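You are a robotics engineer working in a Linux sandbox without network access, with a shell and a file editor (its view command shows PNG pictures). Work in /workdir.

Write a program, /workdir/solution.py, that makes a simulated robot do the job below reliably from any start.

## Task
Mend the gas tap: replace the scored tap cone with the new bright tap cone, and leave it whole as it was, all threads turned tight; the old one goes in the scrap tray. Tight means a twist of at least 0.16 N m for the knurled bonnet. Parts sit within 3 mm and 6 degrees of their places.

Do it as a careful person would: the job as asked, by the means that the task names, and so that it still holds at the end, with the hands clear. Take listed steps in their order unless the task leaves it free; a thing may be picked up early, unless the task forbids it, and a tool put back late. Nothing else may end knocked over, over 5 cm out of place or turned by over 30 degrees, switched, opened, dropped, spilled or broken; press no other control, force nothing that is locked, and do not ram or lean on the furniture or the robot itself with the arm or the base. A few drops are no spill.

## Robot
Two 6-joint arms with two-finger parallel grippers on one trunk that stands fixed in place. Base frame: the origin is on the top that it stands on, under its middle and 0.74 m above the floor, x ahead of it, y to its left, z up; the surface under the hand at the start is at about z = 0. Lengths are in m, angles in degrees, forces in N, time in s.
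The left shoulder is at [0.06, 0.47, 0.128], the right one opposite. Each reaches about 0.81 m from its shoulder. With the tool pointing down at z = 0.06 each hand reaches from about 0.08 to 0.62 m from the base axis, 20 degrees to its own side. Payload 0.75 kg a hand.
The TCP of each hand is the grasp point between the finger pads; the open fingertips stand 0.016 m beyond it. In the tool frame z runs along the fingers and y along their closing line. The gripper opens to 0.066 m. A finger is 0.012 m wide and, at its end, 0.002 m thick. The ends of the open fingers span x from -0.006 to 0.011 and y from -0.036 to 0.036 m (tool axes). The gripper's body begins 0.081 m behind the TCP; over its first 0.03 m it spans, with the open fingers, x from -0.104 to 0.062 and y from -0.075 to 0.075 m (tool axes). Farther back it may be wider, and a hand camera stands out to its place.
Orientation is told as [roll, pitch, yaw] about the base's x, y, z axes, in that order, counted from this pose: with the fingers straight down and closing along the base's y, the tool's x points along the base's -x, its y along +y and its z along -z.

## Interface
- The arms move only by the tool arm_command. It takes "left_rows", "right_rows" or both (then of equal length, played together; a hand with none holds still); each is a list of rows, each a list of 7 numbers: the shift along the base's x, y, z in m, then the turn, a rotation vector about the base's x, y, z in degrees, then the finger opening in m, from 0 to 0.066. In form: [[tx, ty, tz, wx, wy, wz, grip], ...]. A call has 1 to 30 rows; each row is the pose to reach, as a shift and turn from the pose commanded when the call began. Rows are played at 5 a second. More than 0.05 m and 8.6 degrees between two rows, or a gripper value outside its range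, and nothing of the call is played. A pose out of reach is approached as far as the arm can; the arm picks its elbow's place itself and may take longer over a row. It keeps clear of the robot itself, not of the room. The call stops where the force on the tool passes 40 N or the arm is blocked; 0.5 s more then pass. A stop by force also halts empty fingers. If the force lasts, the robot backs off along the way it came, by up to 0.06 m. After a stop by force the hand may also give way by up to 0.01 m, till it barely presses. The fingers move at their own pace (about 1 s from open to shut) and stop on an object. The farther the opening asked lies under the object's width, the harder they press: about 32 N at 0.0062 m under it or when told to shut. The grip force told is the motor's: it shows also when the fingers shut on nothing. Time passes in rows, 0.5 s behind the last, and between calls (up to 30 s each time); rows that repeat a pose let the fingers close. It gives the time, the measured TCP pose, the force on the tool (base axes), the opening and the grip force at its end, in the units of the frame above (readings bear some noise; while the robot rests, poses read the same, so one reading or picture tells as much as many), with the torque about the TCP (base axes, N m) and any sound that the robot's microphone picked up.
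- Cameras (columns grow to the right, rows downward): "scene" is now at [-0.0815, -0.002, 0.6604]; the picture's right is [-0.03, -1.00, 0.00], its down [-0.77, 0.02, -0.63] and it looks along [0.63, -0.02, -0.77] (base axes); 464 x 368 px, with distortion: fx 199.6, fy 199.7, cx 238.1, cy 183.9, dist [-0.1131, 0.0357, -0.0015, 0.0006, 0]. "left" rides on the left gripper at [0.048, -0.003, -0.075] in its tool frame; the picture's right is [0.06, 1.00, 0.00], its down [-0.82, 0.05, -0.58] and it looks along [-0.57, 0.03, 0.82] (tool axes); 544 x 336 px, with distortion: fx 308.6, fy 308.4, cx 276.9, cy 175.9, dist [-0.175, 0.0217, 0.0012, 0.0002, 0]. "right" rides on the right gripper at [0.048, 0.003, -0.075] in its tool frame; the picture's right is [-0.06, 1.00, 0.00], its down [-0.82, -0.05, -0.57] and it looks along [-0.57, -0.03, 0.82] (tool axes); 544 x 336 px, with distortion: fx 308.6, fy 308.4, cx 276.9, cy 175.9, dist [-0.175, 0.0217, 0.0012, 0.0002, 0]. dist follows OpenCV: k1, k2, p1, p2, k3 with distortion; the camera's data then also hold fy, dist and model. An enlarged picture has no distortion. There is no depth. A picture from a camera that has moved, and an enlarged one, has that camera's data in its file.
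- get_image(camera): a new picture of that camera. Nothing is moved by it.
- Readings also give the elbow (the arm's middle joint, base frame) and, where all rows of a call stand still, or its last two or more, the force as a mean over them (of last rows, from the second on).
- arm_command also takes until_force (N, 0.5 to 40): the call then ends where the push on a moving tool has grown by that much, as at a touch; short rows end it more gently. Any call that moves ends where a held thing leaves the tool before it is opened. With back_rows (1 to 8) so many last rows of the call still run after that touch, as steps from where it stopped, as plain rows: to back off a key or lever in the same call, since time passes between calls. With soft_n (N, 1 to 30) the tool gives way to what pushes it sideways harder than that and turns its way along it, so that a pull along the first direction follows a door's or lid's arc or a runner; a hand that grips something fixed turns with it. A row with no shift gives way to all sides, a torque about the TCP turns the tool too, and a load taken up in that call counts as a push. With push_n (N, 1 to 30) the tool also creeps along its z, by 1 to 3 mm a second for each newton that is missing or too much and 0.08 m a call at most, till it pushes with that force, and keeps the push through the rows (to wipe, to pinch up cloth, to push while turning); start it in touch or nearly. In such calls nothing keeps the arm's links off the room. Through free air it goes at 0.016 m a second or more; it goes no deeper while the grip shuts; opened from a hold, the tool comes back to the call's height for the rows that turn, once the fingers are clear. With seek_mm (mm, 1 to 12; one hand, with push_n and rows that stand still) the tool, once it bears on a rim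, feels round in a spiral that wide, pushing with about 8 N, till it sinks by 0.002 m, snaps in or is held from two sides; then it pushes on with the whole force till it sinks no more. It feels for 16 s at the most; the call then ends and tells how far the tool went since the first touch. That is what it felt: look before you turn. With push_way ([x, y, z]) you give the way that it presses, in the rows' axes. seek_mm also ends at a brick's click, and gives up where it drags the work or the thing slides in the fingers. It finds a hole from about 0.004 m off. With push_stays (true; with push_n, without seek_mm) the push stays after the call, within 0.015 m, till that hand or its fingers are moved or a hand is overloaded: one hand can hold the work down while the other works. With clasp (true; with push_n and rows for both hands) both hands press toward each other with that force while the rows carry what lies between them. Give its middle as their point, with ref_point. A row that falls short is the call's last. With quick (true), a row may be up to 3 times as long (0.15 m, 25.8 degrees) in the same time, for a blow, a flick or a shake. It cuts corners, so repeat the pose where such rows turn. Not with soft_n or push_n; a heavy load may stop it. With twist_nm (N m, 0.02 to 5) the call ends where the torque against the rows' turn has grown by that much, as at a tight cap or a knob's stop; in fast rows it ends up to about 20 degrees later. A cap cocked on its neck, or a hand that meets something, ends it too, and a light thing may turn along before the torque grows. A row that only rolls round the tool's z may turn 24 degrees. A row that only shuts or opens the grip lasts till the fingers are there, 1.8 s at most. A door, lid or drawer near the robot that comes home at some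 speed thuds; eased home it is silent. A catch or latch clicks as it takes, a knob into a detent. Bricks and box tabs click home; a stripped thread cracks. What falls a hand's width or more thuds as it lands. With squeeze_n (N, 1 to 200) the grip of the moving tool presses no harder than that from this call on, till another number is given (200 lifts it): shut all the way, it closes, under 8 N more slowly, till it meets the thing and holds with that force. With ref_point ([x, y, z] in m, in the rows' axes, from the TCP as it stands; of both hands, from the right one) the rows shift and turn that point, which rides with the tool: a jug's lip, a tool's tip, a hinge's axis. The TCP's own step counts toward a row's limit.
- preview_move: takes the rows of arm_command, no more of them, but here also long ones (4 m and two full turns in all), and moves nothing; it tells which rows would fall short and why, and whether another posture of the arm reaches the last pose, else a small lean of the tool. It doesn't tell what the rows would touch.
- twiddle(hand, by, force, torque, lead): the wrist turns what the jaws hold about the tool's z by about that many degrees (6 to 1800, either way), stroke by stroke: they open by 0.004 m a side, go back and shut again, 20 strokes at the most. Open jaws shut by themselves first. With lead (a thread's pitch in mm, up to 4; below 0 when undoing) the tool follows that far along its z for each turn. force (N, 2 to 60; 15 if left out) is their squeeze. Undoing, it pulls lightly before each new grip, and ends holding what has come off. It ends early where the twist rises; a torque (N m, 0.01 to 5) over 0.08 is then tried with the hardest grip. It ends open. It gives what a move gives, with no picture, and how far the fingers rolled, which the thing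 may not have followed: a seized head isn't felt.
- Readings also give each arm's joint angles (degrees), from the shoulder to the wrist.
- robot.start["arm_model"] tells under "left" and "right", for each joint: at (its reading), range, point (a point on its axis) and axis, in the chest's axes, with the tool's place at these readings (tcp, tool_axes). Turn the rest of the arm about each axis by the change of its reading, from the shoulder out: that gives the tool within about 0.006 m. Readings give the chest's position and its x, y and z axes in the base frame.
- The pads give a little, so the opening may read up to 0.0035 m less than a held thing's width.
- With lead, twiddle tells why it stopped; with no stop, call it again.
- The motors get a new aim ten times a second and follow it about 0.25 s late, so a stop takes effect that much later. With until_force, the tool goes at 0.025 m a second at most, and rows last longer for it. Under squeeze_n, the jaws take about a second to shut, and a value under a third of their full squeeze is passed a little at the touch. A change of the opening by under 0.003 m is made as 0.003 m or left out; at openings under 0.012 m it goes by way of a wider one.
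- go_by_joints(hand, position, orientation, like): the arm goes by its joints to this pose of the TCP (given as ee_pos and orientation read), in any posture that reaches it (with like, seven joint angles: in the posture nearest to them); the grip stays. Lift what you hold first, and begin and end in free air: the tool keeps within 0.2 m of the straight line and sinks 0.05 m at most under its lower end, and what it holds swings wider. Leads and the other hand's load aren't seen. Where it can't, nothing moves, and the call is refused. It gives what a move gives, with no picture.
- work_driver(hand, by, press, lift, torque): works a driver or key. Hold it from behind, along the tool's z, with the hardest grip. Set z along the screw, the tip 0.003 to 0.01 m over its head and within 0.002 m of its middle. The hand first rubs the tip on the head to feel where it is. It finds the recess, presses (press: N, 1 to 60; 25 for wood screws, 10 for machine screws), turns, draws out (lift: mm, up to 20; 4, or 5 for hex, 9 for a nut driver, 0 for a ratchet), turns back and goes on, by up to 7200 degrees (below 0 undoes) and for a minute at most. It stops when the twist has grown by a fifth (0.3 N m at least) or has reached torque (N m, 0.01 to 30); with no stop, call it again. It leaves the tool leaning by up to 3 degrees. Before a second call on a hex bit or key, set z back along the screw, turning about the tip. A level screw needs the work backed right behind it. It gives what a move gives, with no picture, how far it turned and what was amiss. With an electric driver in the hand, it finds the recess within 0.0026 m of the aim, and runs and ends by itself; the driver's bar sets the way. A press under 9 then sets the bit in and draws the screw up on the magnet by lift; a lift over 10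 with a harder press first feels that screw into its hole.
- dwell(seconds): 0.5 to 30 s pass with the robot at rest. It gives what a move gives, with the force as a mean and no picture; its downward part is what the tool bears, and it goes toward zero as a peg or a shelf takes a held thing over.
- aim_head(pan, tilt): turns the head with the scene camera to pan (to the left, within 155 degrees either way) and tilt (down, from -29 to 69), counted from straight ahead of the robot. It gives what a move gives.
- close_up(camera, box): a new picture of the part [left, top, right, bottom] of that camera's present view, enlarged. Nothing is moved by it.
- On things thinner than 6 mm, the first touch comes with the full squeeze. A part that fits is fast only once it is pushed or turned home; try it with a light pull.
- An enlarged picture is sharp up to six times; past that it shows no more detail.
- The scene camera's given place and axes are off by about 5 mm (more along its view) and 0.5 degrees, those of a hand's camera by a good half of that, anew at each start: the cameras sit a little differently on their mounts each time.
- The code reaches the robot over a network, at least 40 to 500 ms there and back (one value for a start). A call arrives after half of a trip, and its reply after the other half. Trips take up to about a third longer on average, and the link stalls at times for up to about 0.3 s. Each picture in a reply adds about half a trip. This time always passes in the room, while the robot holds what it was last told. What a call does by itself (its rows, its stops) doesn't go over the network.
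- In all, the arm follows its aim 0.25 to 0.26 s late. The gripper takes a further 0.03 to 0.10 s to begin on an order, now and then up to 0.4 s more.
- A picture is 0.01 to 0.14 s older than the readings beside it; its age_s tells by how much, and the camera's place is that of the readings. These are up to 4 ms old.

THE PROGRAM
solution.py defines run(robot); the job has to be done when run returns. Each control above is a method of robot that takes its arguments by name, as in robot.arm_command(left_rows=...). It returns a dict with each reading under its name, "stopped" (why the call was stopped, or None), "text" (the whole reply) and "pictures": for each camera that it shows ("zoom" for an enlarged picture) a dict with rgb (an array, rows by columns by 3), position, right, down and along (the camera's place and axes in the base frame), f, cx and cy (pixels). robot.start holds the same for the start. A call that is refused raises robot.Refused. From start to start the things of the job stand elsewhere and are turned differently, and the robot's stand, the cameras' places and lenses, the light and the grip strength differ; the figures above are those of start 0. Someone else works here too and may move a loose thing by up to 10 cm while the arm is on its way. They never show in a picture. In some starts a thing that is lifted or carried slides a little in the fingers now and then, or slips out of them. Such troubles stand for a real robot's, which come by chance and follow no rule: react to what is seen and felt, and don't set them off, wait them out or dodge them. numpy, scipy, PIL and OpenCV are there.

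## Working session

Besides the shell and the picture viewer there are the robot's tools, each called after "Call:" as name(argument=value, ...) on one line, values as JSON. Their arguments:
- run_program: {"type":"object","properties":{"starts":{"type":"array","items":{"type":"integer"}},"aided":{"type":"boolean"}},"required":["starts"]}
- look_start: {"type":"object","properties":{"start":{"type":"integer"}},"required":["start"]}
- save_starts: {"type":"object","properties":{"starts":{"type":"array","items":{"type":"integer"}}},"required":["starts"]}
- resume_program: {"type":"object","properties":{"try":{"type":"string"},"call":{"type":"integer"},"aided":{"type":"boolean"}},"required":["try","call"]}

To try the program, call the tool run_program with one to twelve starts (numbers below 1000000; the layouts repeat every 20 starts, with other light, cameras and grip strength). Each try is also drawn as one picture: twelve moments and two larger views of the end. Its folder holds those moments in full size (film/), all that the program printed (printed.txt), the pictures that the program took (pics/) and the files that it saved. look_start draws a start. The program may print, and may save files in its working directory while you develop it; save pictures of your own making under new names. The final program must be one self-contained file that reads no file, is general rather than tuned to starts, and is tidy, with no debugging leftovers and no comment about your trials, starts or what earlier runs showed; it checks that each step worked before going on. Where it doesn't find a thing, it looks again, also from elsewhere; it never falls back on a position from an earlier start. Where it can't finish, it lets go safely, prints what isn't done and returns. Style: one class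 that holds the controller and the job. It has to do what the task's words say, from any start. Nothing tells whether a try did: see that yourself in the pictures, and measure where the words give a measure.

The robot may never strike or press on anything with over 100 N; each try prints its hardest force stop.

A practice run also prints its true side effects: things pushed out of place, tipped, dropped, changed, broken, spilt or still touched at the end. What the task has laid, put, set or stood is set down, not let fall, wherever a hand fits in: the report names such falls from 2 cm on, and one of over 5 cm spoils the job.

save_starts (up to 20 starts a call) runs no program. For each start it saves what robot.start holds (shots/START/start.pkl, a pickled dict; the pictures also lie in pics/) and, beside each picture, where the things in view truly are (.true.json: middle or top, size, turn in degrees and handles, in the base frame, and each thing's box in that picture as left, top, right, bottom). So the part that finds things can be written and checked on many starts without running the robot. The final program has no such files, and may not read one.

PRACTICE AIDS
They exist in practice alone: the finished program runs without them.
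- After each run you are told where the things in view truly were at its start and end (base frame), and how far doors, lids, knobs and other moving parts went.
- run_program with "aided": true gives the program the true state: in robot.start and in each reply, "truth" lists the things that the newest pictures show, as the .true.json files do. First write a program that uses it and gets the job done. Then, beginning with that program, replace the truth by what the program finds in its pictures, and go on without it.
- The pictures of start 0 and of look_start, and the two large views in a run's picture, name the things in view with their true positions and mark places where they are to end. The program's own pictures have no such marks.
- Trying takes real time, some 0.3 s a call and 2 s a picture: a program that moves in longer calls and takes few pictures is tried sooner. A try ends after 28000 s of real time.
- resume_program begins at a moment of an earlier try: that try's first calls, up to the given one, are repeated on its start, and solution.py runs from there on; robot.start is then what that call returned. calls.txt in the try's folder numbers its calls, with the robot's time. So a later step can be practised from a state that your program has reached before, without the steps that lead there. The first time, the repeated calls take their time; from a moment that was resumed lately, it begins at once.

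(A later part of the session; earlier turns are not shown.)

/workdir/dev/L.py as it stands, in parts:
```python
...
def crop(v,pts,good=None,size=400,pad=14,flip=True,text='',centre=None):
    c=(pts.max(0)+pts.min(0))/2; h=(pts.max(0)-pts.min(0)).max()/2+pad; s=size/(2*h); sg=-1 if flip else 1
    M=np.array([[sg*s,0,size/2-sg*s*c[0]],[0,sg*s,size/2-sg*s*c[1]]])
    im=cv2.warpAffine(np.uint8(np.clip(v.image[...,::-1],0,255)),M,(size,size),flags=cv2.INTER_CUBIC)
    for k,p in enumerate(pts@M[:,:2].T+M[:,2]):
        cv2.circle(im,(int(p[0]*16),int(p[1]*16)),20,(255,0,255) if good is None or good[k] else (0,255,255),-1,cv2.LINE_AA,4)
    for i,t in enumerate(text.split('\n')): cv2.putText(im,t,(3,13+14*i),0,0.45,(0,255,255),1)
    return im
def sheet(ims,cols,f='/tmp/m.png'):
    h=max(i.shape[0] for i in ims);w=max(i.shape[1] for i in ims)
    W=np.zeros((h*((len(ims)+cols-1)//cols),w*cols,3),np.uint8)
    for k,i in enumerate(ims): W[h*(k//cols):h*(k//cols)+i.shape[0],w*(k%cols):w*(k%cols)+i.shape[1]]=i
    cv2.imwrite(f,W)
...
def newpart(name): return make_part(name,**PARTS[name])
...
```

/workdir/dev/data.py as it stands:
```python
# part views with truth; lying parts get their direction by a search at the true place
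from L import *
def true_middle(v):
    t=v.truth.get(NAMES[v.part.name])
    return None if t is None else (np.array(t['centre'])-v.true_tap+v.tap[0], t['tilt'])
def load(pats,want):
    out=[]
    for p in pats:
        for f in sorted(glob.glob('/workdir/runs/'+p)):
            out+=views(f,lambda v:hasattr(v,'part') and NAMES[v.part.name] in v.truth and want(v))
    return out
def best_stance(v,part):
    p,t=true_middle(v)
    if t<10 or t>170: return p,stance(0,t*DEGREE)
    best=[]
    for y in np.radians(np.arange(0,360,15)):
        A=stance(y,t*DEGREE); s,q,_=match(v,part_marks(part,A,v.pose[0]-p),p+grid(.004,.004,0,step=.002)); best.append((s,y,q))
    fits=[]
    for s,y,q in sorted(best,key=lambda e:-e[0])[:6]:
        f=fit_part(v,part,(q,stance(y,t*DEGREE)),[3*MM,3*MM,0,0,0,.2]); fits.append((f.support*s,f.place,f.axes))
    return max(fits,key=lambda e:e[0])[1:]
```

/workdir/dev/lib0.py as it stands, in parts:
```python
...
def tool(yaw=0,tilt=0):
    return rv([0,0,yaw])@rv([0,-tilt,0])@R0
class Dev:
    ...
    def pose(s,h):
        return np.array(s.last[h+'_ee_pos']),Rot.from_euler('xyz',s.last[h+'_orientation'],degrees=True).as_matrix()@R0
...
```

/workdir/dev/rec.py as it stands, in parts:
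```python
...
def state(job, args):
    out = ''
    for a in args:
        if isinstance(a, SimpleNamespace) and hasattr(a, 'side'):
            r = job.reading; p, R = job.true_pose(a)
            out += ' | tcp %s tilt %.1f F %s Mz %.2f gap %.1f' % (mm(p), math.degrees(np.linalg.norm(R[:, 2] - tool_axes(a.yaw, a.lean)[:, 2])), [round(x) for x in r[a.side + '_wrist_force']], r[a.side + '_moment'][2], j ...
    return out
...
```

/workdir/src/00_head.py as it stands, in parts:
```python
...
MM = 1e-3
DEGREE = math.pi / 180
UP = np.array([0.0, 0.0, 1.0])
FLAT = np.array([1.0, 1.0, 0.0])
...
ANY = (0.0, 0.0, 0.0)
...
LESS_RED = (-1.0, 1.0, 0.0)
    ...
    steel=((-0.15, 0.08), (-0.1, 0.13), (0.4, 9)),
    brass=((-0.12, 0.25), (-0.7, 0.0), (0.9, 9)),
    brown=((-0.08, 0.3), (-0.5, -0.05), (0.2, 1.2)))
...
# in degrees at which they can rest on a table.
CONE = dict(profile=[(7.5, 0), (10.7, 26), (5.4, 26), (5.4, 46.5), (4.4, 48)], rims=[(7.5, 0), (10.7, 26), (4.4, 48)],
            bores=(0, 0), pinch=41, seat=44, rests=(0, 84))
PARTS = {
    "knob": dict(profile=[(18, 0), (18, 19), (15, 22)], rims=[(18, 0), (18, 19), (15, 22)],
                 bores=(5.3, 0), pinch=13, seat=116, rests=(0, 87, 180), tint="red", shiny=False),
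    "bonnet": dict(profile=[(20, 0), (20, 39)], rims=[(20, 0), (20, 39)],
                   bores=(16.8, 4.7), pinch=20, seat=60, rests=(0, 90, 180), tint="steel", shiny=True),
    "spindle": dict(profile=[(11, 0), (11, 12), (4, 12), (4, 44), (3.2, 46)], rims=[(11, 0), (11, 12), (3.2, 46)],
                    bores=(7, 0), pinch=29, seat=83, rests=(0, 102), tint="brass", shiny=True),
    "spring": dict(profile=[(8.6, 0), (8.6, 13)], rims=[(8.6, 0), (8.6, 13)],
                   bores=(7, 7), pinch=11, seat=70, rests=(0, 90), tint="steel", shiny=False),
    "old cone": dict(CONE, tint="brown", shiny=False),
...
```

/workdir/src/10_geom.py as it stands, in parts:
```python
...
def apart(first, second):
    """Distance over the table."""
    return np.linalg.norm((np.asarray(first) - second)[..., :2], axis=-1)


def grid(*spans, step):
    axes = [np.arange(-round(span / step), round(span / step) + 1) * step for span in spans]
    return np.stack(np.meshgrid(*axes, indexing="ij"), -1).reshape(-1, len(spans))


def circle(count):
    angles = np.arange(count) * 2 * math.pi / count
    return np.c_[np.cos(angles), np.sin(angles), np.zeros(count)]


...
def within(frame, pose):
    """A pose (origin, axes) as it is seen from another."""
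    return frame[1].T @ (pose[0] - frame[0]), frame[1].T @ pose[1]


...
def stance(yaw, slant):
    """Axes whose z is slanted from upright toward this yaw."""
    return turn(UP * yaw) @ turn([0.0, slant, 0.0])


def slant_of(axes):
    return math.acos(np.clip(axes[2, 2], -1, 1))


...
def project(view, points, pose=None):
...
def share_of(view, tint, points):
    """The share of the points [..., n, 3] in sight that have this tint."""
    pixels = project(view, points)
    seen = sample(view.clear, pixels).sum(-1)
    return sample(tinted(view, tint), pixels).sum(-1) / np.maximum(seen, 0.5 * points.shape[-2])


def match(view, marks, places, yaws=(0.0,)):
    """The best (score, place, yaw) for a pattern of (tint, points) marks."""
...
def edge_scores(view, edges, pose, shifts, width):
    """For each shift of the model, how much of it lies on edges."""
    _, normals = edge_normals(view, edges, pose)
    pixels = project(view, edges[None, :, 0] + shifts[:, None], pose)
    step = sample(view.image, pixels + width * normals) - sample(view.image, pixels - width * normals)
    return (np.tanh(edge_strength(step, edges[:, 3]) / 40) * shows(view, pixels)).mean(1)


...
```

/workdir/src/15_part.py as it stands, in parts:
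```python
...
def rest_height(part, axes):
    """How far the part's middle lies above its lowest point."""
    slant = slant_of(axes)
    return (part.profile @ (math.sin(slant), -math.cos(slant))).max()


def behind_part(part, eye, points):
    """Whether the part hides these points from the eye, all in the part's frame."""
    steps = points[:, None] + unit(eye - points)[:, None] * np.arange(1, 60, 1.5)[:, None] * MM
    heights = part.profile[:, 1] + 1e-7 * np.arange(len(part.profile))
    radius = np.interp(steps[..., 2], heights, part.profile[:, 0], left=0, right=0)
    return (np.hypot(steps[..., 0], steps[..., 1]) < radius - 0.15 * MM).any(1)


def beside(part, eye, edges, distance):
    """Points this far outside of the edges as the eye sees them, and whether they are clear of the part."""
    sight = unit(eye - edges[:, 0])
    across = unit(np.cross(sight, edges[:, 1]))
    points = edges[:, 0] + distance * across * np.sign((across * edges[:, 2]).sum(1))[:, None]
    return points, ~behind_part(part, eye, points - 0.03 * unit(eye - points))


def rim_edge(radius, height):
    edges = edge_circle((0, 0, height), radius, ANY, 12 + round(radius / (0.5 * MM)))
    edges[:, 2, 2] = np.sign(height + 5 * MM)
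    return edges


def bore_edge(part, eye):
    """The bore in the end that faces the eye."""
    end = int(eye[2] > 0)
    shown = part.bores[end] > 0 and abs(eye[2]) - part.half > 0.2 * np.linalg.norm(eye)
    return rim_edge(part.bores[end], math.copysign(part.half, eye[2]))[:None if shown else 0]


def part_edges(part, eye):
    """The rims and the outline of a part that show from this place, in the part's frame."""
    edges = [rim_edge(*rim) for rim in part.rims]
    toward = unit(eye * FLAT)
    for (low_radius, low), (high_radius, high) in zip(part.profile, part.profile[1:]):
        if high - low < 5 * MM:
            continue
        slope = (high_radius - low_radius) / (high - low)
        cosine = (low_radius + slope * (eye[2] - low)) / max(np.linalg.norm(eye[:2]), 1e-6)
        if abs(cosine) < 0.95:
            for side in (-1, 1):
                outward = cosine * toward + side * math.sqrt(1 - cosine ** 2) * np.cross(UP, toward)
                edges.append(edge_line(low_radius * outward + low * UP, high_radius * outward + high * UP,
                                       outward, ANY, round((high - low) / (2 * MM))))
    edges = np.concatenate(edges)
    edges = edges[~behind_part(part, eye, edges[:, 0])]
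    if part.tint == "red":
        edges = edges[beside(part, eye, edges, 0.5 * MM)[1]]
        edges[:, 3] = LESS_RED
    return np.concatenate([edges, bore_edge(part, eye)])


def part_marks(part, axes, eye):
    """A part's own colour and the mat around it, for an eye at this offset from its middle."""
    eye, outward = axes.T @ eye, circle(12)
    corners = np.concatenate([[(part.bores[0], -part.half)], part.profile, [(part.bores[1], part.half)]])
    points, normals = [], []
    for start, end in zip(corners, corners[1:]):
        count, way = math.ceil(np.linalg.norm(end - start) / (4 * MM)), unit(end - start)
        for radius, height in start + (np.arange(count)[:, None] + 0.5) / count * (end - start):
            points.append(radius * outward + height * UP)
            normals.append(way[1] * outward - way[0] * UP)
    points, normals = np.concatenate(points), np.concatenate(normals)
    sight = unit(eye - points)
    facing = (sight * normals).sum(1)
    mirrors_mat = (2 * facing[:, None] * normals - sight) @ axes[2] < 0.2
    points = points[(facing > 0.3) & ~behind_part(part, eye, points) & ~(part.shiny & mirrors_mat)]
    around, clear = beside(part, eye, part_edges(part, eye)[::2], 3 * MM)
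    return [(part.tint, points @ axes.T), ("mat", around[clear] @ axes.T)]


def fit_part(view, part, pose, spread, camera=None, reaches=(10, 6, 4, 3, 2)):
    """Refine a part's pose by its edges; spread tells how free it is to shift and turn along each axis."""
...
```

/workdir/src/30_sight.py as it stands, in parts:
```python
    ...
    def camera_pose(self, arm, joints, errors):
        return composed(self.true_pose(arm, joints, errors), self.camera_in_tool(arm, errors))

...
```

```bash
cd /workdir && python3 - <<'E'
import re
s=open('src/00_head.py').read()
s=s.replace('''CONE = dict(profile=[(7.5, 0), (10.7, 26), (5.4, 26), (5.4, 46.5), (4.4, 48)], rims=[(7.5, 0), (10.7, 26), (4.4, 48)],''','''CONE = dict(profile=[(7.4, 0), (10.8, 26), (5.4, 26), (5.4, 46.5), (4.5, 48)], rims=[(7.4, 0), (10.8, 26), (4.5, 48)],''')
s=s.replace('''profile=[(18, 0), (18, 19), (15, 22)], rims=[(18, 0), (18, 19), (15, 22)],
                 bores=(5.3, 0)''','''profile=[(18, 0), (18, 18.8), (15.4, 22)], rims=[(18, 0), (18, 18.8), (15.4, 22)],
                 bores=(5, 0)''')
s=s.replace('bores=(16.8, 4.7)','bores=(17, 4.6)')
s=s.replace('(4, 12), (4, 44), (3.2, 46)], rims=[(11, 0), (11, 12), (3.2, 46)]','(3.9, 12), (3.9, 44), (3, 46)], rims=[(11, 0), (11, 12), (3, 46)]')
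open('src/00_head.py','w').write(s)
E
cd dev && cat refine.py && python3 - <<'E'
from data import *
vs=load(['029_*[0-9]'],lambda v:v.part.name=='spring' and v.cam=='zoom' and hasattr(v,'gap'))
print(len(vs))
ims=[]
part=newpart('spring')
for v in vs[:40:2]:
    p,t=true_middle(v)
    pts=project(v,p+0.012*circle(8)@v.pose[1].T)
    ims.append(crop(v,pts,size=260,pad=4,text=v.stack[-2]+' '+v.stack[-1]))
sheet(ims,5)
E
```

```text
import sys; sys.path.insert(0,'/workdir/dev')
from data import *
name=sys.argv[1]; part=newpart(name)
V=load(['030_*','029_start[1-8]'],lambda v:v.cam=='zoom' and hasattr(v,'gap') and v.part.name==name and v.stack[-1] in('drop','measure'))
rows={}; ims=[]; sup=[]
for k,v in enumerate(V):
    p,A=best_stance(v,part); lying=abs(A[2,2])<.9
    if not lying and v.stack[-1]=='measure' and apart(p,v.part.place)<.006: p[:2]=v.part.place[:2]
    t=true_middle(v)[0]
    if t[2]<0.03 and not (abs(t[2]-.030)<.001): p[2]=rest_height(part,A)
    elif apart(t,v.tap[0])<.003: p[2]=part.seat
    f=fit_part(v,part,(p,A),[3*MM,3*MM,0,0,0,.2*lying])
    if f.count==0: continue
    sup.append(f.support)
    px,n=edge_normals(v,f.edges,f.pose); off,ok=find_edges(v,px,n,f.edges[:,3],6); scale=np.linalg.norm(f.pose[0])/v.focal[0]*1e3
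    for e,o,g,nn,pp in zip(f.edges,off,ok,n,px):
        if not g: continue
        r,h=np.hypot(*e[0,:2]),e[0,2]+part.half
        rim=abs(e[1,2])<.1
        key=('rim',round(r*1e3,1),round(h*1e3,1)) if rim else ('side',round(r*1e3))
        J=[(project(v,e[0]+1e-4*d,f.pose)-pp)@nn*10*scale for d in (unit(e[0]*FLAT),UP)]
        rows.setdefault(key,[]).append((*J,o*scale))
    if k%max(1,len(V)//12)==0: ims.append(crop(v,px,f.good,330,text='%s %.2f'%(v.tag,f.support)))
for key,R in sorted(rows.items()):
    R=np.array(R); w=np.ones(len(R))
    for _ in range(10):
        x=np.linalg.solve(R[:,:2].T@(w[:,None]*R[:,:2])+np.eye(2),R[:,:2].T@(w*R[:,2])); res=R[:,2]-R[:,:2]@x; w=1/(1+(res/.2)**2)
    print(key,len(R),'dr,dh',x,'mad %.2f'%np.median(np.abs(res)))
print('support',np.percentile(sup,[0,10,50,90])); sheet(ims[:12],4)
125
```

View /tmp/m.png

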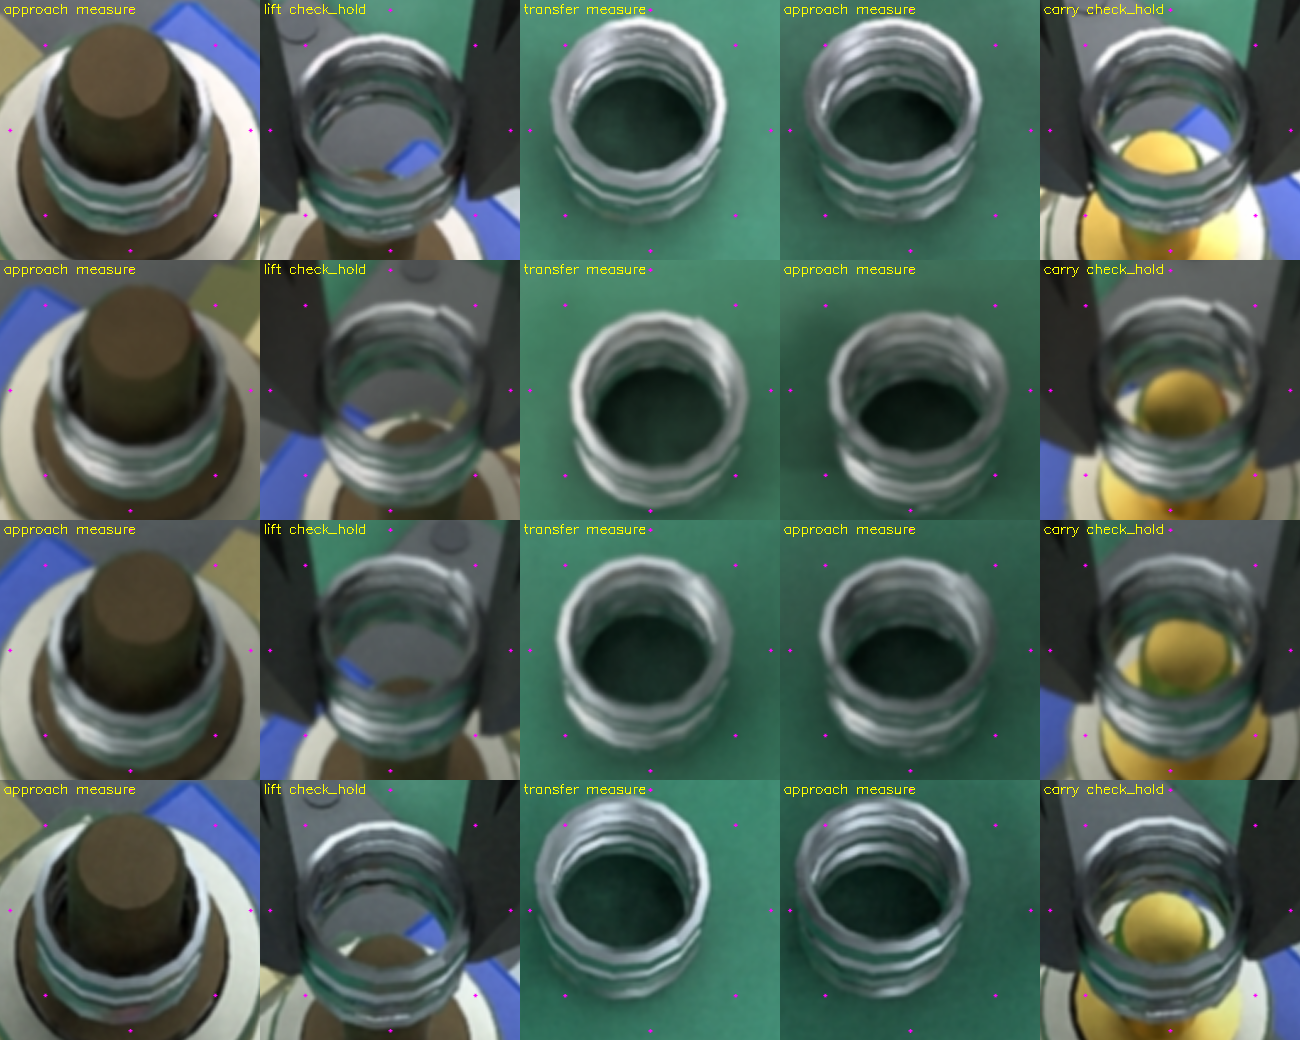

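```bash
cd /workdir && python3 - <<'E'
s=open('src/00_head.py').read()
s=s.replace('''profile=[(8.6, 0), (8.6, 13)], rims=[(8.6, 0), (8.6, 13)],
                   bores=(7, 7), pinch=11''','''profile=[(7.9, 0), (8.4, 1), (8.4, 11), (7.9, 12)], rims=[(8.4, 1), (8.4, 11)],
                   bores=(0, 0), pinch=11''')
open('src/00_head.py','w').write(s)
s=open('src/15_part.py').read()
s=s.replace('''    if part.tint == "red":
        edges = edges[beside(part, eye, edges, 0.5 * MM)[1]]
        edges[:, 3] = LESS_RED
''','''    if not part.shiny and part.tint != "brown":
        edges = edges[beside(part, eye, edges, 0.7 * MM)[1]]
        edges[:, 3] = LESS_RED if part.tint == "red" else ANY
''')
open('src/15_part.py','w').write(s)
E
cd dev && python3 refine.py spring; cat > inhand.py <<'E'
from data import *
import time
pats=sys.argv[1:] or ['029_*[0-9]']
V=load(pats,lambda v:v.cam=='zoom' and v.stack[-1]=='check_hold')
res={}
for v in V:
    part=newpart(v.part.name); o,A=v.part.in_tool
    if hasattr(v.part,'height'): o=o+A[:,2]*part.half
    f=fit_part(v,part,(o,A),[3*MM,.3*MM,3*MM,.005,.06,0],camera=v.in_tool)
    tm,tt=true_middle(v); d=v.tool[1].T@(tm-v.tool[0])-o
    res.setdefault(part.name,[]).append((v.tag,v.stack[-2],f.state[[0,1,2]]*1e3,f.state[4]/DEGREE,f.support,d*1e3,tt))
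for n,R in res.items():
    X=np.array([np.r_[r[2],r[3],r[4]] for r in R]); print(n,len(R),'median',np.median(X,0),'mad',np.median(np.abs(X-np.median(X,0)),0)*1.5)
    for r in R:
        if abs(r[2][0])>1.3 or abs(r[2][2])>2.2 or abs(r[3])>3 or abs(r[5][0])>2 or abs(r[5][2])>2.5: print('   ',r[0],r[1],r[2],'%.1f sup %.2f'%r[3:5],'true',r[5],r[6])
E
python3 inhand.py
```

```text
('rim', np.float64(8.4), np.float64(1.0)) 1310 dr,dh [-0.08 -0.03] mad 0.31
('rim', np.float64(8.4), np.float64(11.0)) 1686 dr,dh [-0.02 -0.09] mad 0.26
('side', 8) 916 dr,dh [-0.1  0. ] mad 0.26
support [0.38 0.44 0.58 0.77]
knob 44 median [-0.04  0.06 -0.42  0.37  0.8 ] mad [0.68 0.12 0.47 0.66 0.03]
    029s13#48 carry [ 0.42 -0.   -0.36] 0.4 sup 0.76 true [ 2.16 -3.2  -1.38] 0
    029s2#47 lift [-1.29 -0.01 -0.8 ] -0.2 sup 0.88 true [-2.39 -0.68 -1.18] 1
    029s2#543 carry [-1.18  0.01 -1.11] -0.4 sup 0.82 true [-2.21 -1.49 -1.59] 1
    029s7#49 carry [ 1.14  0.08 -3.02] -0.0 sup 0.47 true [ 1.36  0.92 -0.72] 1
bonnet 49 median [-0.81 -0.03 -0.04 -0.39  0.93] mad [1.08 0.11 0.47 0.28 0.09]
    029s10#153 carry [-1.33 -0.09 -0.39] 0.1 sup 0.90 true [-2.78  2.02 -0.97] 0
    029s11#139 lift [-1.43 -0.01  0.4 ] -0.6 sup 0.94 true [-0.53 -2.09 -0.34] 1
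    029s11#142 carry [-1.94  0.14  2.26] 2.2 sup 1.00 true [-3.53  1.46  2.07] 3
    029s12#137 lift [-2.05 -0.19 -0.47] -0.6 sup 0.99 true [ 1.61  0.37 -1.07] 1
    029s12#140 carry [-2.03 -0.2  -0.45] -0.6 sup 0.99 true [ 0.73 -1.97 -1.31] 1
    029s13#136 lift [-0.43 -0.14 -2.58] 0.3 sup 0.43 true [ 1.9   0.71 -1.4 ] 1
    029s13#139 carry [ 0.63 -0.18 -4.21] -1.8 sup 0.45 true [-1.13 -4.27 -0.89] 1
    029s13#447 lift [ 0.89  0.16 -0.17] -0.8 sup 0.86 true [ 3.16 -3.56 -1.5 ] 0
    029s13#474 lift [ 0.08 -0.12 -0.14] -0.0 sup 0.66 true [-3.93  0.48 -0.8 ] 180
    029s13#477 carry [-0.04 -0.    2.48] 1.9 sup 0.67 true [-1.69 -0.71  0.97] 176
    029s2#138 lift [-1.58 -0.02 -0.02] -1.0 sup 0.99 true [ 0.27 -0.63 -0.91] 1
    029s2#141 carry [-1.55  0.02 -0.1 ] -1.1 sup 1.00 true [-2.63 -1.78 -1.17] 1
    029s2#456 lift [-1.53  0.02 -0.15] -0.6 sup 0.90 true [-2.06 -1.06 -1.19] 0
    029s2#459 carry [-1.84 -0.09 -0.06] -0.7 sup 0.96 true [-2.8  -1.   -1.18] 1
    029s3#441 lift [-1.44  0.04  0.49] -0.4 sup 0.87 true [-1.95 -0.97  0.57] 1
    029s3#444 carry [-1.48  0.04  0.53] -0.5 sup 0.96 true [-1.89 -0.15  0.1 ] 0
    029s4#136 lift [-2.67 -0.07 -0.43] 0.1 sup 0.99 true [-1.88  2.06 -0.32] 1
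    029s4#139 carry [-2.66 -0.09 -0.44] 0.0 sup 1.00 true [-2.52 -0.24 -1.35] 1
    029s5#137 lift [-2.1  -0.27  0.18] -1.1 sup 0.88 true [ 0.09 -1.73 -0.75] 2
    029s5#140 carry [-2.02 -0.16  0.12] -1.1 sup 0.99 true [-1.38  3.1  -0.83] 1
    029s6#136 lift [-2.07 -0.19  0.81] -0.6 sup 0.91 true [ 1.66 -0.97 -0.24] 1
    029s6#139 carry [-1.96 -0.1   0.71] -0.5 sup 0.99 true [-4.01 -0.1  -0.96] 1
    029s6#462 lift [-0.03  0.24 -0.19] -0.4 sup 0.90 true [-2.34  0.52 -1.63] 0
spindle 48 median [-0.05  0.07  0.13 -0.21  0.92] mad [0.55 0.11 0.4  0.2  0.05]
    029s13#183 carry [ 0.93 -0.01 -0.14] -0.7 sup 0.84 true [ 3.9  -2.77 -1.77] 0
    029s13#405 lift [ 1.4   0.02 -0.13] -0.6 sup 0.77 true [ 4.14 -2.56 -0.8 ] 0
    029s3#184 carry [-0.88 -0.1   0.3 ] -0.3 sup 0.98 true [-2.23 -1.41  0.81] 0
    029s6#186 carry [0.19 0.17 0.47] -0.1 sup 0.82 true [2.89 2.42 0.59] 0
    029s6#424 lift [0.39 0.17 0.12] -0.4 sup 0.89 true [2.79 2.98 0.25] 0
    029s7#413 lift [-0.13  0.15  0.34] -0.0 sup 0.96 true [-2.02  0.79  0.63] 0
spring 48 median [-0.14 -0.    0.89 -0.11  0.74] mad [0.81 0.05 0.9  0.28 0.14]
    029s1#377 lift [-2.16 -0.05  4.01] -1.3 sup 0.89 true [ 3.31 -0.65 -1.19] 0
    029s10#243 carry [ 1.94  0.11 -0.94] 0.3 sup 0.71 true [-1.21  2.01  1.14] 1
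    029s12#233 lift [-0.02  0.    3.76] -1.2 sup 0.71 true [ 1.87 -0.81 -0.85] 1
    029s12#235 carry [ 0.24 -0.12 -0.76] 0.2 sup 0.47 true [ 5.11 -2.51 -1.15] 1
    029s12#373 lift [ 0.33 -0.12  3.11] -1.0 sup 0.89 true [ 5.15 -3.17 -0.5 ] 1
    029s12#375 carry [ 1.74 -0.06  0.98] -0.1 sup 0.82 true [ 1.89 -1.1  -0.09] 1
    029s13#228 lift [0.6  0.01 3.12] -0.5 sup 0.74 true [ 1.78  0.04 -0.93] 1
    029s13#230 carry [-0.7  -0.03  5.22] -1.5 sup 0.79 true [-2.26  2.02 -1.33] 0
    029s13#365 lift [-0.66  0.02  1.61] -0.4 sup 0.53 true [-3.78  1.69 -1.37] 1
    029s2#253 carry [-2.44 -0.03  3.66] -1.2 sup 0.50 true [ 1.54 -1.93 -2.18] 0
    029s2#385 lift [-2.82 -0.01  4.1 ] -1.5 sup 0.50 true [ 0.92 -1.48 -0.84] 0
    029s3#230 carry [-0.6  -0.01  2.7 ] -0.7 sup 0.83 true [ 0.92 -1.51 -0.56] 0
    029s4#248 lift [-2.01  0.01  3.55] -0.9 sup 0.89 true [ 0.65  0.25 -0.88] 1
    029s4#380 lift [-0.94  0.09  1.7 ] -0.4 sup 0.89 true [-2.08  0.56 -0.04] 1
    029s7#374 lift [-1.03 -0.06  2.59] -0.8 sup 0.84 true [-0.81  0.11  0.29] 0
old cone 24 median [ 0.15  0.04 -0.1   0.2   0.69] mad [0.98 0.08 0.69 0.37 0.05]
    029s12#282 carry [ 1.48  0.04 -1.03] 0.2 sup 0.61 true [-0.39 -0.09  0.04] 0
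    029s13#279 carry [ 1.23  0.   -1.54] -0.4 sup 0.67 true [-2.65 -2.57 -0.67] 1
    029s2#301 lift [-1.11  0.05  0.06] 0.3 sup 0.74 true [-3.24 -1.21  0.05] 0
    029s2#303 carry [-0.64  0.09 -1.54] -0.3 sup 0.78 true [-3.08  0.28 -0.24] 0
    029s3#277 carry [-0.51 -0.11 -0.11] 0.3 sup 0.69 true [-2.11 -0.14 -0.55] 1
    029s4#295 carry [ 0.8   0.2  -1.42] 0.3 sup 0.61 true [-2.79 -1.04 -0.41] 1
new cone 24 median [-0.31  0.16  0.36  0.09  0.75] mad [0.55 0.14 0.52 0.51 0.06]
    029s13#324 lift [0.57 0.06 1.39] 0.5 sup 0.84 true [ 2.65 -1.79 -0.91] 0
    029s2#345 lift [-1.29 -0.07  0.36] -0.7 sup 0.71 true [-2.48 -0.28  0.24] 1
    029s2#347 carry [-1.16 -0.05  0.35] -0.1 sup 0.76 true [-2.23 -1.37  0.83] 0
    029s3#321 lift [-1.56 -0.14  1.05] -0.4 sup 0.73 true [-1.73 -0.78  1.95] 0
    029s3#323 carry [-1.49 -0.12  0.99] -0.3 sup 0.83 true [-1.87 -0.94  1.43] 0
    029s6#345 lift [0.04 0.21 0.21] 0.4 sup 0.87 true [-2.07  0.38 -1.85] 1
    029s8#312 lift [-0.48  0.27  0.35] 0.0 sup 0.66 true [-2.19  0.14 -0.33] 1
```

```bash
cd /workdir && python3 - <<'E'
s=open('src/15_part.py').read()
s=s.replace('''    return [(part.tint, points @ axes.T), ("mat", around[clear] @ axes.T)]
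''','''    return [(part.tint, points @ axes.T), ("mat", around[clear] @ axes.T)]
''')
s+='''

def stances(part):
    """The axes of all the ways in which a part can rest."""
    return [stance(yaw, slant) for slant in part.rests
            for yaw in (np.radians(np.arange(0, 360, 20)) if math.sin(slant) > 0.5 else [0.0])]


def bore_evidence(view, part, pose):
    """From -1 to 1: whether the picture shows the bore that this pose turns toward the camera."""
    camera = within(pose, view.pose)
    edges = bore_edge(part, camera[0])
    if len(edges) == 0:
        return 0.0
    width = max(1.0, 0.3 * MM * view.focal[0] / np.linalg.norm(camera[0]))
    return 2 * edge_scores(view, edges, camera, grid(0.4 * MM, 0.4 * MM, 0, step=0.4 * MM), width).max() - 1


def spot_part(view, part, centre, reach, ways):
    """Where a part may rest around a point, in one of these ways: fits with a score, the likeliest first."""
    tile, found = grid(0.015, 0.015, 0, step=0.003), []
    tiles = centre * FLAT + grid(reach, reach, 0, step=0.03)
    tiles = tiles[share_of(view, part.tint, tiles[:, None] + tile + part.half * UP) > 0.04]
    for foot in tiles:
        for axes in ways:
            middle = foot + rest_height(part, axes) * UP
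            found.append((*match(view, part_marks(part, axes, view.pose[0] - middle), middle + tile)[:2], axes))
    chosen, fits = [], []
    for score, place, axes in sorted(found, key=lambda entry: -entry[0]):
        rivals = [other for spot, other in chosen if apart(spot, place) < 0.025]
        if score < 0.12 or len(chosen) > 20 or len(rivals) > 7 or any(other[:, 2] @ axes[:, 2] > 0.9 for other in rivals):
            continue
        chosen.append((place, axes))
        fit = fit_part(view, part, (place, axes), (3 * MM, 3 * MM, 0.5 * MM, 0, 0, 0.2 * math.hypot(*axes[:2, 2])))
        tint, mat = (share_of(view, tint, fit.place + points)
                     for tint, points in part_marks(part, fit.axes, view.pose[0] - fit.place))
        fit.terms = tint, mat, fit.support, bore_evidence(view, part, (fit.place, fit.axes))
        fit.score = tint * mat * fit.support * (1 + 0.5 * fit.terms[3])
        fits.append(fit)
    return sorted(fits, key=lambda fit: -fit.score)
'''
open('src/15_part.py','w').write(s)
E
cd dev && cat > spot.py <<'E'
from data import *
import time
from multiprocessing import Pool
mode=sys.argv[1]; names=sys.argv[2].split(',') if len(sys.argv)>2 else None
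def want(v):
    if v.stack[-1]!='drop' or (names and v.part.name not in names): return False
    hand=hasattr(v,'gap')
    return dict(wide=hand and v.cam!='zoom',zoom=hand and v.cam=='zoom',scene=not hand and v.focal[0]>500)[mode]
V=load(['030_*[0-9]'],want)
def one(k):
    v=V[k]; part=newpart(v.part.name); p,t=true_middle(v); t0=time.time()
    fits=spot_part(v,part,p+(.011,.007,0),dict(wide=.12,zoom=.015,scene=.12)[mode],stances(part))
    def ok(f):
        s=slant_of(f.axes)/DEGREE
        return apart(f.place,p)<.012 and (abs(s-t)<20 or (part.name=='spring' and abs(180-s-t)<20))
    good=[f for f in fits if ok(f)]; bad=[f for f in fits if not ok(f)]
    def d(f): return '%.2f s%3.0f d%3.0f %s'%(f.score,slant_of(f.axes)/DEGREE,apart(f.place,p)*1e3,np.array(f.terms))
    line='%-11s %-8s t%3d z%2.0f %s | %s | %s'%(v.tag,part.name,t,p[2]*1e3,'OK ' if fits and ok(fits[0]) else 'BAD',d(good[0]) if good else '-',d(bad[0]) if bad else '-')
    im=crop(v,project(v,p+.035*circle(8)@v.pose[1].T),size=260,pad=0,flip=hasattr(v,'gap'),text='%s t%d'%(v.tag,t))
    if fits and hasattr(fits[0],'edges'):
        c=project(v,p+.035*circle(8)@v.pose[1].T); im=crop(v,np.concatenate([c,np.clip(project(v,fits[0].edges[::2,0],fits[0].pose),c.min(0),c.max(0))]),size=260,pad=0,flip=hasattr(v,'gap'),text='%s t%d'%(v.tag,t))
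    return line,bool(fits and ok(fits[0])),im,time.time()-t0,(good[0].score if good else 0,bad[0].score if bad else 0),part.name
cv2.setNumThreads(1)
R=Pool(2).map(one,range(len(V)),1)
for r in R:
    if not r[1] or r[4][0]<.25: print(r[0])
for n in sorted(set(r[5] for r in R)):
    X=np.array([r[4] for r in R if r[5]==n]); print(n,len(X),'ok',sum(r[1] for r in R if r[5]==n),'good',np.percentile(X[:,0],[0,10,50]),'bad',np.percentile(X[:,1],[50,90,100]),'t %.1f'%np.mean([r[3] for r in R if r[5]==n]))
ims=[r[2] for r in R if not r[1] or r[4][0]<.25]
if ims: sheet(ims[:30],6)
E
export OMP_NUM_THREADS=1 OPENBLAS_NUM_THREADS=1; time python3 spot.py zoom
```

```text
030s21#137  bonnet   t180 z19 BAD | - | 0.35 s  0 d  2 [ 0.98  1.    0.66 -0.91]
030s21#143  bonnet   t180 z19 BAD | - | 0.36 s  0 d  1 [ 0.98  1.    0.69 -0.92]
030s21#211  spring   t  0 z 7 BAD | - | 0.40 s 90 d  4 [0.66 1.   0.61 0.  ]
030s21#217  spring   t  0 z 7 BAD | 0.37 s  0 d  3 [0.55 1.   0.67 0.  ] | 0.40 s 90 d  3 [0.62 1.   0.65 0.  ]
030s22#145  bonnet   t 90 z20 BAD | 0.27 s 90 d  3 [1.   0.98 0.27 0.  ] | 0.34 s  0 d  6 [ 0.99  0.98  0.38 -0.15]
030s22#212  spring   t  0 z 7 BAD | - | 0.48 s 90 d  1 [0.7  1.   0.69 0.  ]
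030s22#215  spring   t  0 z 7 BAD | - | 0.53 s 90 d  1 [0.78 1.   0.68 0.  ]
030s22#218  spring   t  0 z 7 BAD | - | 0.36 s 90 d  2 [0.6  1.   0.61 0.  ]
030s26#174  spindle  t102 z 9 OK  | 0.19 s102 d  2 [ 0.57  0.99  0.38 -0.19] | 0.03 s  0 d  6 [0.24 0.81 0.17 0.  ]
030s26#207  spring   t  0 z 7 BAD | 0.42 s  0 d  1 [0.58 1.   0.73 0.  ] | 0.43 s 90 d  1 [0.79 0.93 0.59 0.  ]
030s27#143  bonnet   t 90 z20 OK  | 0.25 s 90 d  5 [1.   0.79 0.31 0.  ] | 0.23 s  0 d  7 [1.   0.75 0.29 0.07]
030s27#174  spindle  t102 z 8 BAD | 0.10 s102 d  6 [ 0.64  0.76  0.3  -0.62] | 0.14 s  0 d  4 [0.6  0.58 0.4  0.  ]
030s28#175  spindle  t102 z 9 OK  | 0.22 s102 d  7 [ 0.93  0.87  0.37 -0.55] | 0.20 s  0 d  8 [0.59 0.95 0.35 0.  ]
030s31#176  spindle  t102 z 9 BAD | 0.09 s102 d  9 [ 0.46  0.96  0.28 -0.49] | 0.15 s  0 d 10 [0.53 0.98 0.29 0.  ]
030s31#207  spring   t180 z 7 BAD | 0.53 s  0 d  1 [0.68 1.   0.78 0.  ] | 0.56 s 90 d  1 [0.86 1.   0.65 0.  ]
030s31#210  spring   t180 z 7 BAD | 0.39 s  0 d  0 [0.59 1.   0.67 0.  ] | 0.56 s 90 d  2 [0.79 1.   0.71 0.  ]
030s31#213  spring   t180 z 7 BAD | 0.40 s  0 d  2 [0.72 1.   0.56 0.  ] | 0.57 s 90 d  2 [0.85 1.   0.68 0.  ]
030s35#170  spindle  t102 z 9 BAD | - | -
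030s35#173  spindle  t102 z 9 BAD | - | -
030s35#176  spindle  t102 z 9 BAD | - | -
030s35#206  spring   t  0 z 7 BAD | - | 0.56 s 90 d  5 [0.8 1.  0.7 0. ]
030s35#209  spring   t  0 z 7 BAD | - | 0.40 s 90 d  5 [0.71 1.   0.56 0.  ]
030s35#212  spring   t  0 z 7 BAD | - | 0.48 s 90 d  5 [0.77 1.   0.63 0.  ]
bonnet 24 ok 21 good [0.   0.25 1.08] bad [0.31 0.35 0.38] t 0.2
knob 24 ok 24 good [0.43 0.49 0.66] bad [0.21 0.46 0.52] t 0.2
old cone 24 ok 24 good [0.27 0.46 0.7 ] bad [0.16 0.23 0.27] t 0.2
spindle 24 ok 19 good [0.   0.03 0.62] bad [0.09 0.15 0.2 ] t 0.1
spring 24 ok 12 good [0.   0.   0.38] bad [0.4  0.56 0.57] t 0.1
real	0m11.221s
user	0m18.570s
sys	0m0.402s
```

View /tmp/m.png

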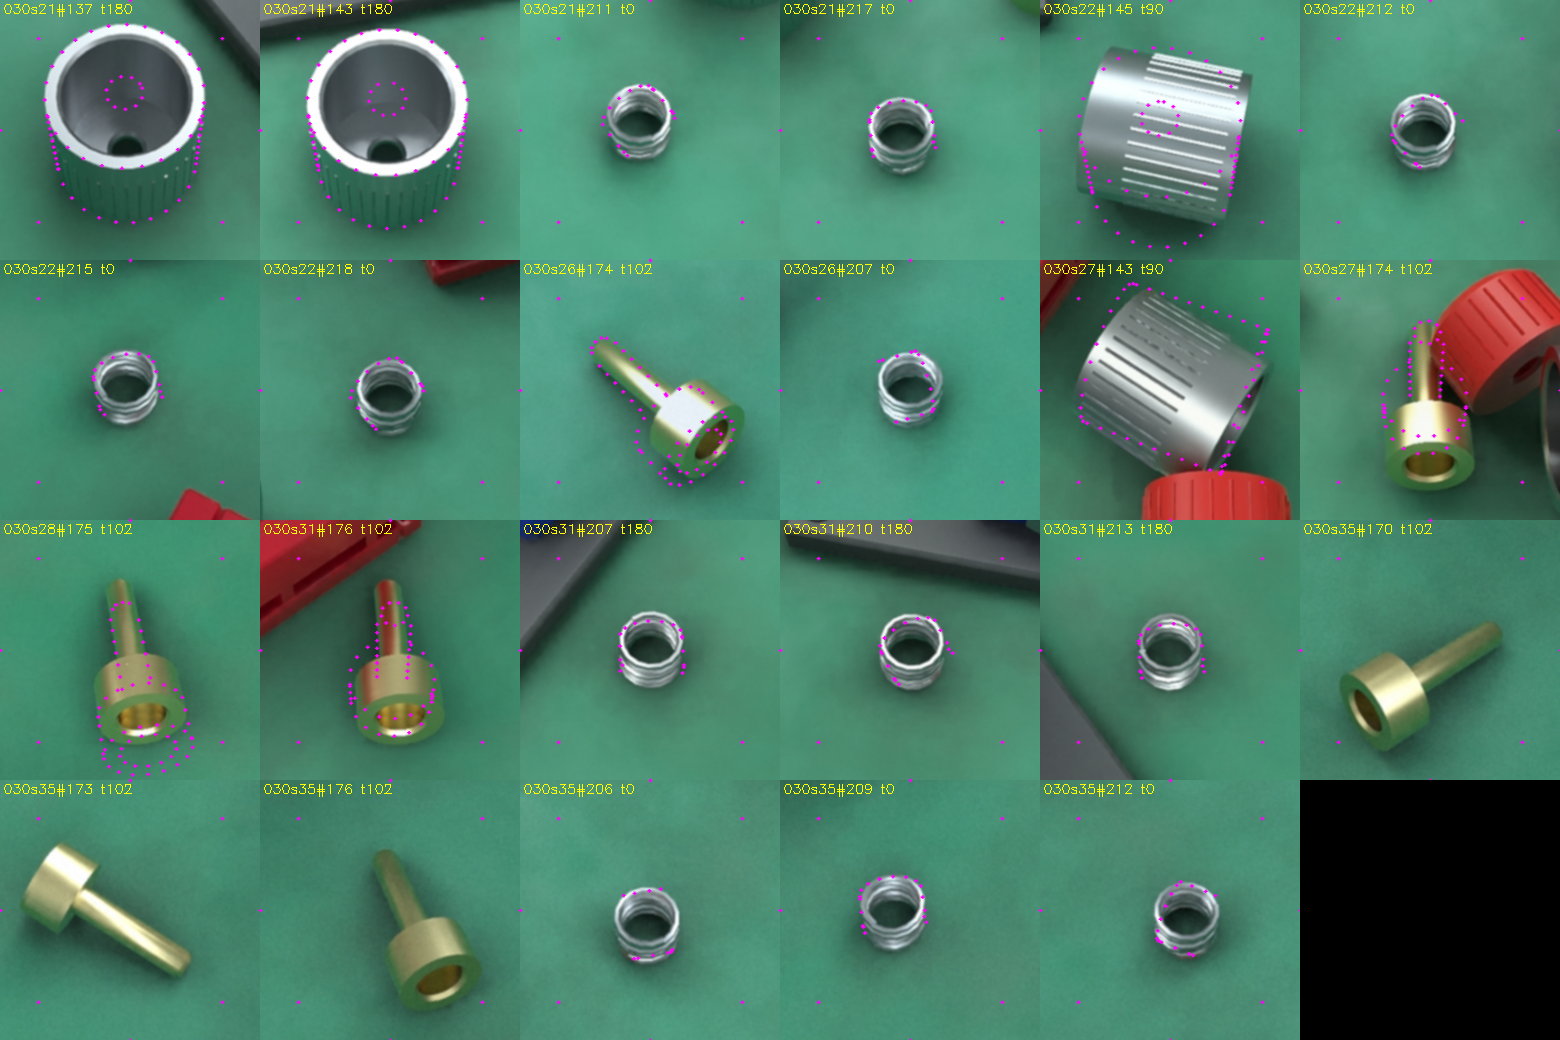

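```bash
cd /workdir && python3 - <<'E'
s=open('src/00_head.py').read()
s=s.replace('''rims=[(8.4, 1), (8.4, 11)],
                   bores=(0, 0), pinch=11''','''rims=[(8.4, 1), (8.4, 11), (-6.6, 1), (-6.6, 11)],
                   bores=(6.6, 6.6), pinch=11''')
s=s.replace("brass=((-0.12, 0.25), (-0.7, 0.0), (0.9, 9))","brass=((-0.12, 0.25), (-0.7, -0.03), (0.55, 9))")
open('src/00_head.py','w').write(s)
s=open('src/15_part.py').read()
s=s.replace('''    return (np.hypot(steps[..., 0], steps[..., 1]) < radius - 0.15 * MM).any(1)''','''    off_axis = np.hypot(steps[..., 0], steps[..., 1])
    return ((off_axis < radius - 0.15 * MM) & (off_axis > part.bores.min() + 0.15 * MM)).any(1)''')
s=s.replace("12 + round(radius / (0.5 * MM))","12 + round(abs(radius) / (0.5 * MM))")
s=s.replace("shown = part.bores[end] > 0 and","shown = part.bores[end] not in (0, part.bores[1 - end]) and")
s=s[:s.index('def stances')]+'''def stances(part, step):
    """The axes of the ways in which a part can rest, its yaw in such steps."""
    return [stance(yaw, slant) for slant in part.rests
            for yaw in (np.arange(0, 2 * math.pi, step) if math.sin(slant) > 0.5 else [0.0])]


def pixel_size(camera_pose, view):
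    return np.linalg.norm(camera_pose[0]) / view.focal[0]


def bore_evidence(view, part, pose):
    """From -1 to 1: whether the picture shows the bore that this pose turns toward the camera."""
    camera = within(pose, view.pose)
    edges = bore_edge(part, camera[0])
    if len(edges) == 0:
        return 0.0
    width = max(1.0, 0.3 * MM / pixel_size(camera, view))
    return 2 * edge_scores(view, edges, camera, grid(0.4 * MM, 0.4 * MM, 0, step=0.4 * MM), width).max() - 1


def colour_score(view, part, places, axes):
    """How well the part's colour, and the mat around it, show at each of these places."""
    own, mat = (share_of(view, tint, places[..., None, :] + points)
                for tint, points in part_marks(part, axes, view.pose[0] - places.reshape(-1, 3).mean(0)))
    return own * mat


def spot_part(view, part, centre, reach, ways):
    """Places on the table around a point that have the part's colour and size, the likeliest first."""
    tile, found, chosen = grid(0.015, 0.015, 0, step=0.003), [], []
    tiles = centre * FLAT + grid(reach, reach, 0, step=0.03)
    for foot in tiles[share_of(view, part.tint, tiles[:, None] + tile + part.half * UP) > 0.03]:
        for axes in ways:
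            scores = colour_score(view, part, foot + tile + rest_height(part, axes) * UP, axes)
            found.append((scores.max(), foot + tile[scores >= 0.98 * scores.max()].mean(0)))
    for score, foot in sorted(found, key=lambda entry: -entry[0]):
        if score > 0.15 and len(chosen) < 5 and all(apart(foot, other) > 0.025 for other in chosen):
            chosen.append(foot)
    return chosen


def identify(view, part, foot, ways):
    """The fit, with a score, that tells best how the part rests near this point."""
    shifts, found, fits = grid(0.012, 0.012, 0, step=1.2 * MM), [], []
    for axes in ways:
        middle = foot + rest_height(part, axes) * UP
        camera = within((middle, axes), view.pose)
        scores = edge_scores(view, part_edges(part, camera[0]), camera, shifts @ axes, max(1.0, 0.8 * MM / pixel_size(camera, view)))
        scores = scores ** 2 * colour_score(view, part, middle + shifts, axes)
        found.append((scores.max(), middle + shifts[scores.argmax()], axes))
    for _, place, axes in sorted(found, key=lambda entry: -entry[0])[:6]:
        fit = fit_part(view, part, (place, axes), (3 * MM, 3 * MM, MM, 0, 0, 0.2 * math.hypot(*axes[:2, 2])), reaches=(6, 4, 3, 2))
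        fit.terms = colour_score(view, part, fit.place, fit.axes), fit.support, bore_evidence(view, part, (fit.place, fit.axes))
        fit.score = fit.terms[0] * fit.support * (1 + 0.5 * fit.terms[2])
        fits.append(fit)
    return sorted(fits, key=lambda fit: -fit.score)
'''
open('src/15_part.py','w').write(s)
s=open('dev/spot.py').read()
s=s.replace("fits=spot_part(v,part,p+(.011,.007,0),dict(wide=.12,zoom=.015,scene=.12)[mode],stances(part))",
"""feet=[p*FLAT+(.005,.004,0)] if mode=='zoom' else spot_part(v,part,p+(.011,.007,0),.12,stances(part,45*DEGREE))
    fits=sorted((f for foot in feet for f in identify(v,part,foot,stances(part,12*DEGREE))),key=lambda f:-f.score)""")
open('dev/spot.py','w').write(s)
E
cd dev; export OMP_NUM_THREADS=1 OPENBLAS_NUM_THREADS=1; python3 refine.py spring; time python3 spot.py zoom;  time python3 spot.py wide
```

```text
('rim', np.float64(6.6), np.float64(1.0)) 732 dr,dh [ 0.39 -0.71] mad 0.47
('rim', np.float64(6.6), np.float64(11.0)) 150 dr,dh [ 0.4  -0.25] mad 0.41
('rim', np.float64(8.4), np.float64(1.0)) 1294 dr,dh [-0.1  -0.09] mad 0.30
('rim', np.float64(8.4), np.float64(11.0)) 1689 dr,dh [-0.04 -0.07] mad 0.29
('side', 8) 913 dr,dh [-0.11 -0.  ] mad 0.27
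support [0.31 0.41 0.53 0.69]
030s21#174  spindle  t  0 z23 OK  | 0.20 s  0 d  3 [0.22 0.9  0.  ] | 0.07 s102 d  7 [ 0.34  0.25 -0.46]
030s21#180  spindle  t  0 z23 OK  | 0.16 s  0 d  2 [0.19 0.82 0.  ] | 0.08 s102 d  5 [ 0.33  0.32 -0.45]
030s21#211  spring   t  0 z 7 BAD | 0.50 s  0 d  4 [0.78 0.64 0.  ] | 0.50 s 90 d  4 [0.78 0.64 0.  ]
030s22#182  spindle  t  0 z23 OK  | 0.21 s  0 d  3 [0.23 0.91 0.  ] | 0.08 s102 d  8 [ 0.32  0.33 -0.55]
030s22#212  spring   t  0 z 7 BAD | 0.49 s  0 d  2 [0.76 0.64 0.  ] | 0.65 s 90 d  2 [0.78 0.83 0.  ]
030s24#176  spindle  t  0 z23 OK  | 0.14 s  0 d  1 [0.16 0.88 0.  ] | 0.09 s102 d  6 [ 0.32  0.35 -0.41]
bonnet 24 ok 24 good [0.47 0.67 1.13] bad [0.31 0.39 0.42] t 0.6
knob 24 ok 24 good [0.42 0.5  0.68] bad [0.2  0.63 0.78] t 0.5
old cone 24 ok 24 good [0.47 0.6  0.72] bad [0.   0.27 0.35] t 0.5
spindle 24 ok 24 good [0.14 0.2  0.69] bad [0.08 0.19 0.23] t 0.5
spring 24 ok 22 good [0.35 0.36 0.54] bad [0.41 0.56 0.65] t 0.3
030s21#173  spindle  t  0 z23 BAD | 0.15 s  0 d  2 [0.19 0.81 0.  ] | 0.21 s102 d189 [0.33 0.63 0.  ]
030s21#179  spindle  t  0 z23 BAD | 0.16 s  0 d  3 [0.19 0.84 0.  ] | 0.19 s102 d126 [0.28 0.69 0.  ]
030s22#181  spindle  t  0 z23 BAD | 0.16 s  0 d  3 [0.19 0.85 0.  ] | 0.09 s102 d169 [ 0.23  0.46 -0.32]
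030s24#175  spindle  t  0 z23 OK  | 0.25 s  0 d  1 [0.3  0.82 0.  ] | 0.19 s102 d  5 [ 0.38  0.54 -0.14]
030s27#211  spring   t 90 z 8 BAD | 0.40 s 90 d  5 [0.63 0.64 0.  ] | 0.48 s 90 d122 [0.58 0.83 0.  ]
030s28#206  spring   t 90 z 8 BAD | 0.40 s 90 d  1 [0.47 0.87 0.  ] | 0.45 s 90 d111 [0.66 0.68 0.  ]
030s31#212  spring   t180 z 7 BAD | 0.74 s  0 d  0 [0.99 0.75 0.  ] | 0.76 s 90 d 89 [0.87 0.88 0.  ]
bonnet 24 ok 24 good [0.62 0.71 1.12] bad [0.45 0.54 0.6 ] t 2.9
knob 24 ok 24 good [0.67 0.76 0.87] bad [0.35 0.88 0.91] t 1.1
old cone 24 ok 24 good [0.63 0.65 0.73] bad [0.27 0.34 0.47] t 1.9
spindle 24 ok 21 good [0.15 0.18 0.49] bad [0.23 0.29 0.4 ] t 2.0
spring 24 ok 21 good [0.4  0.48 0.7 ] bad [0.53 0.64 0.76] t 1.4
real	0m29.725s
user	0m51.234s
sys	0m1.896s
<string>:247: RuntimeWarning: invalid value encountered in divide
<string>:522: RuntimeWarning: Mean of empty slice.
numpy/_core/_methods.py:136: RuntimeWarning: invalid value encountered in divide
  ret = um.true_divide(
<string>:247: RuntimeWarning: invalid value encountered in scalar divide
<string>:247: RuntimeWarning: invalid value encountered in divide
<string>:247: RuntimeWarning: invalid value encountered in scalar divide

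real	1m54.855s
user	3m31.552s
sys	0m11.660s
```

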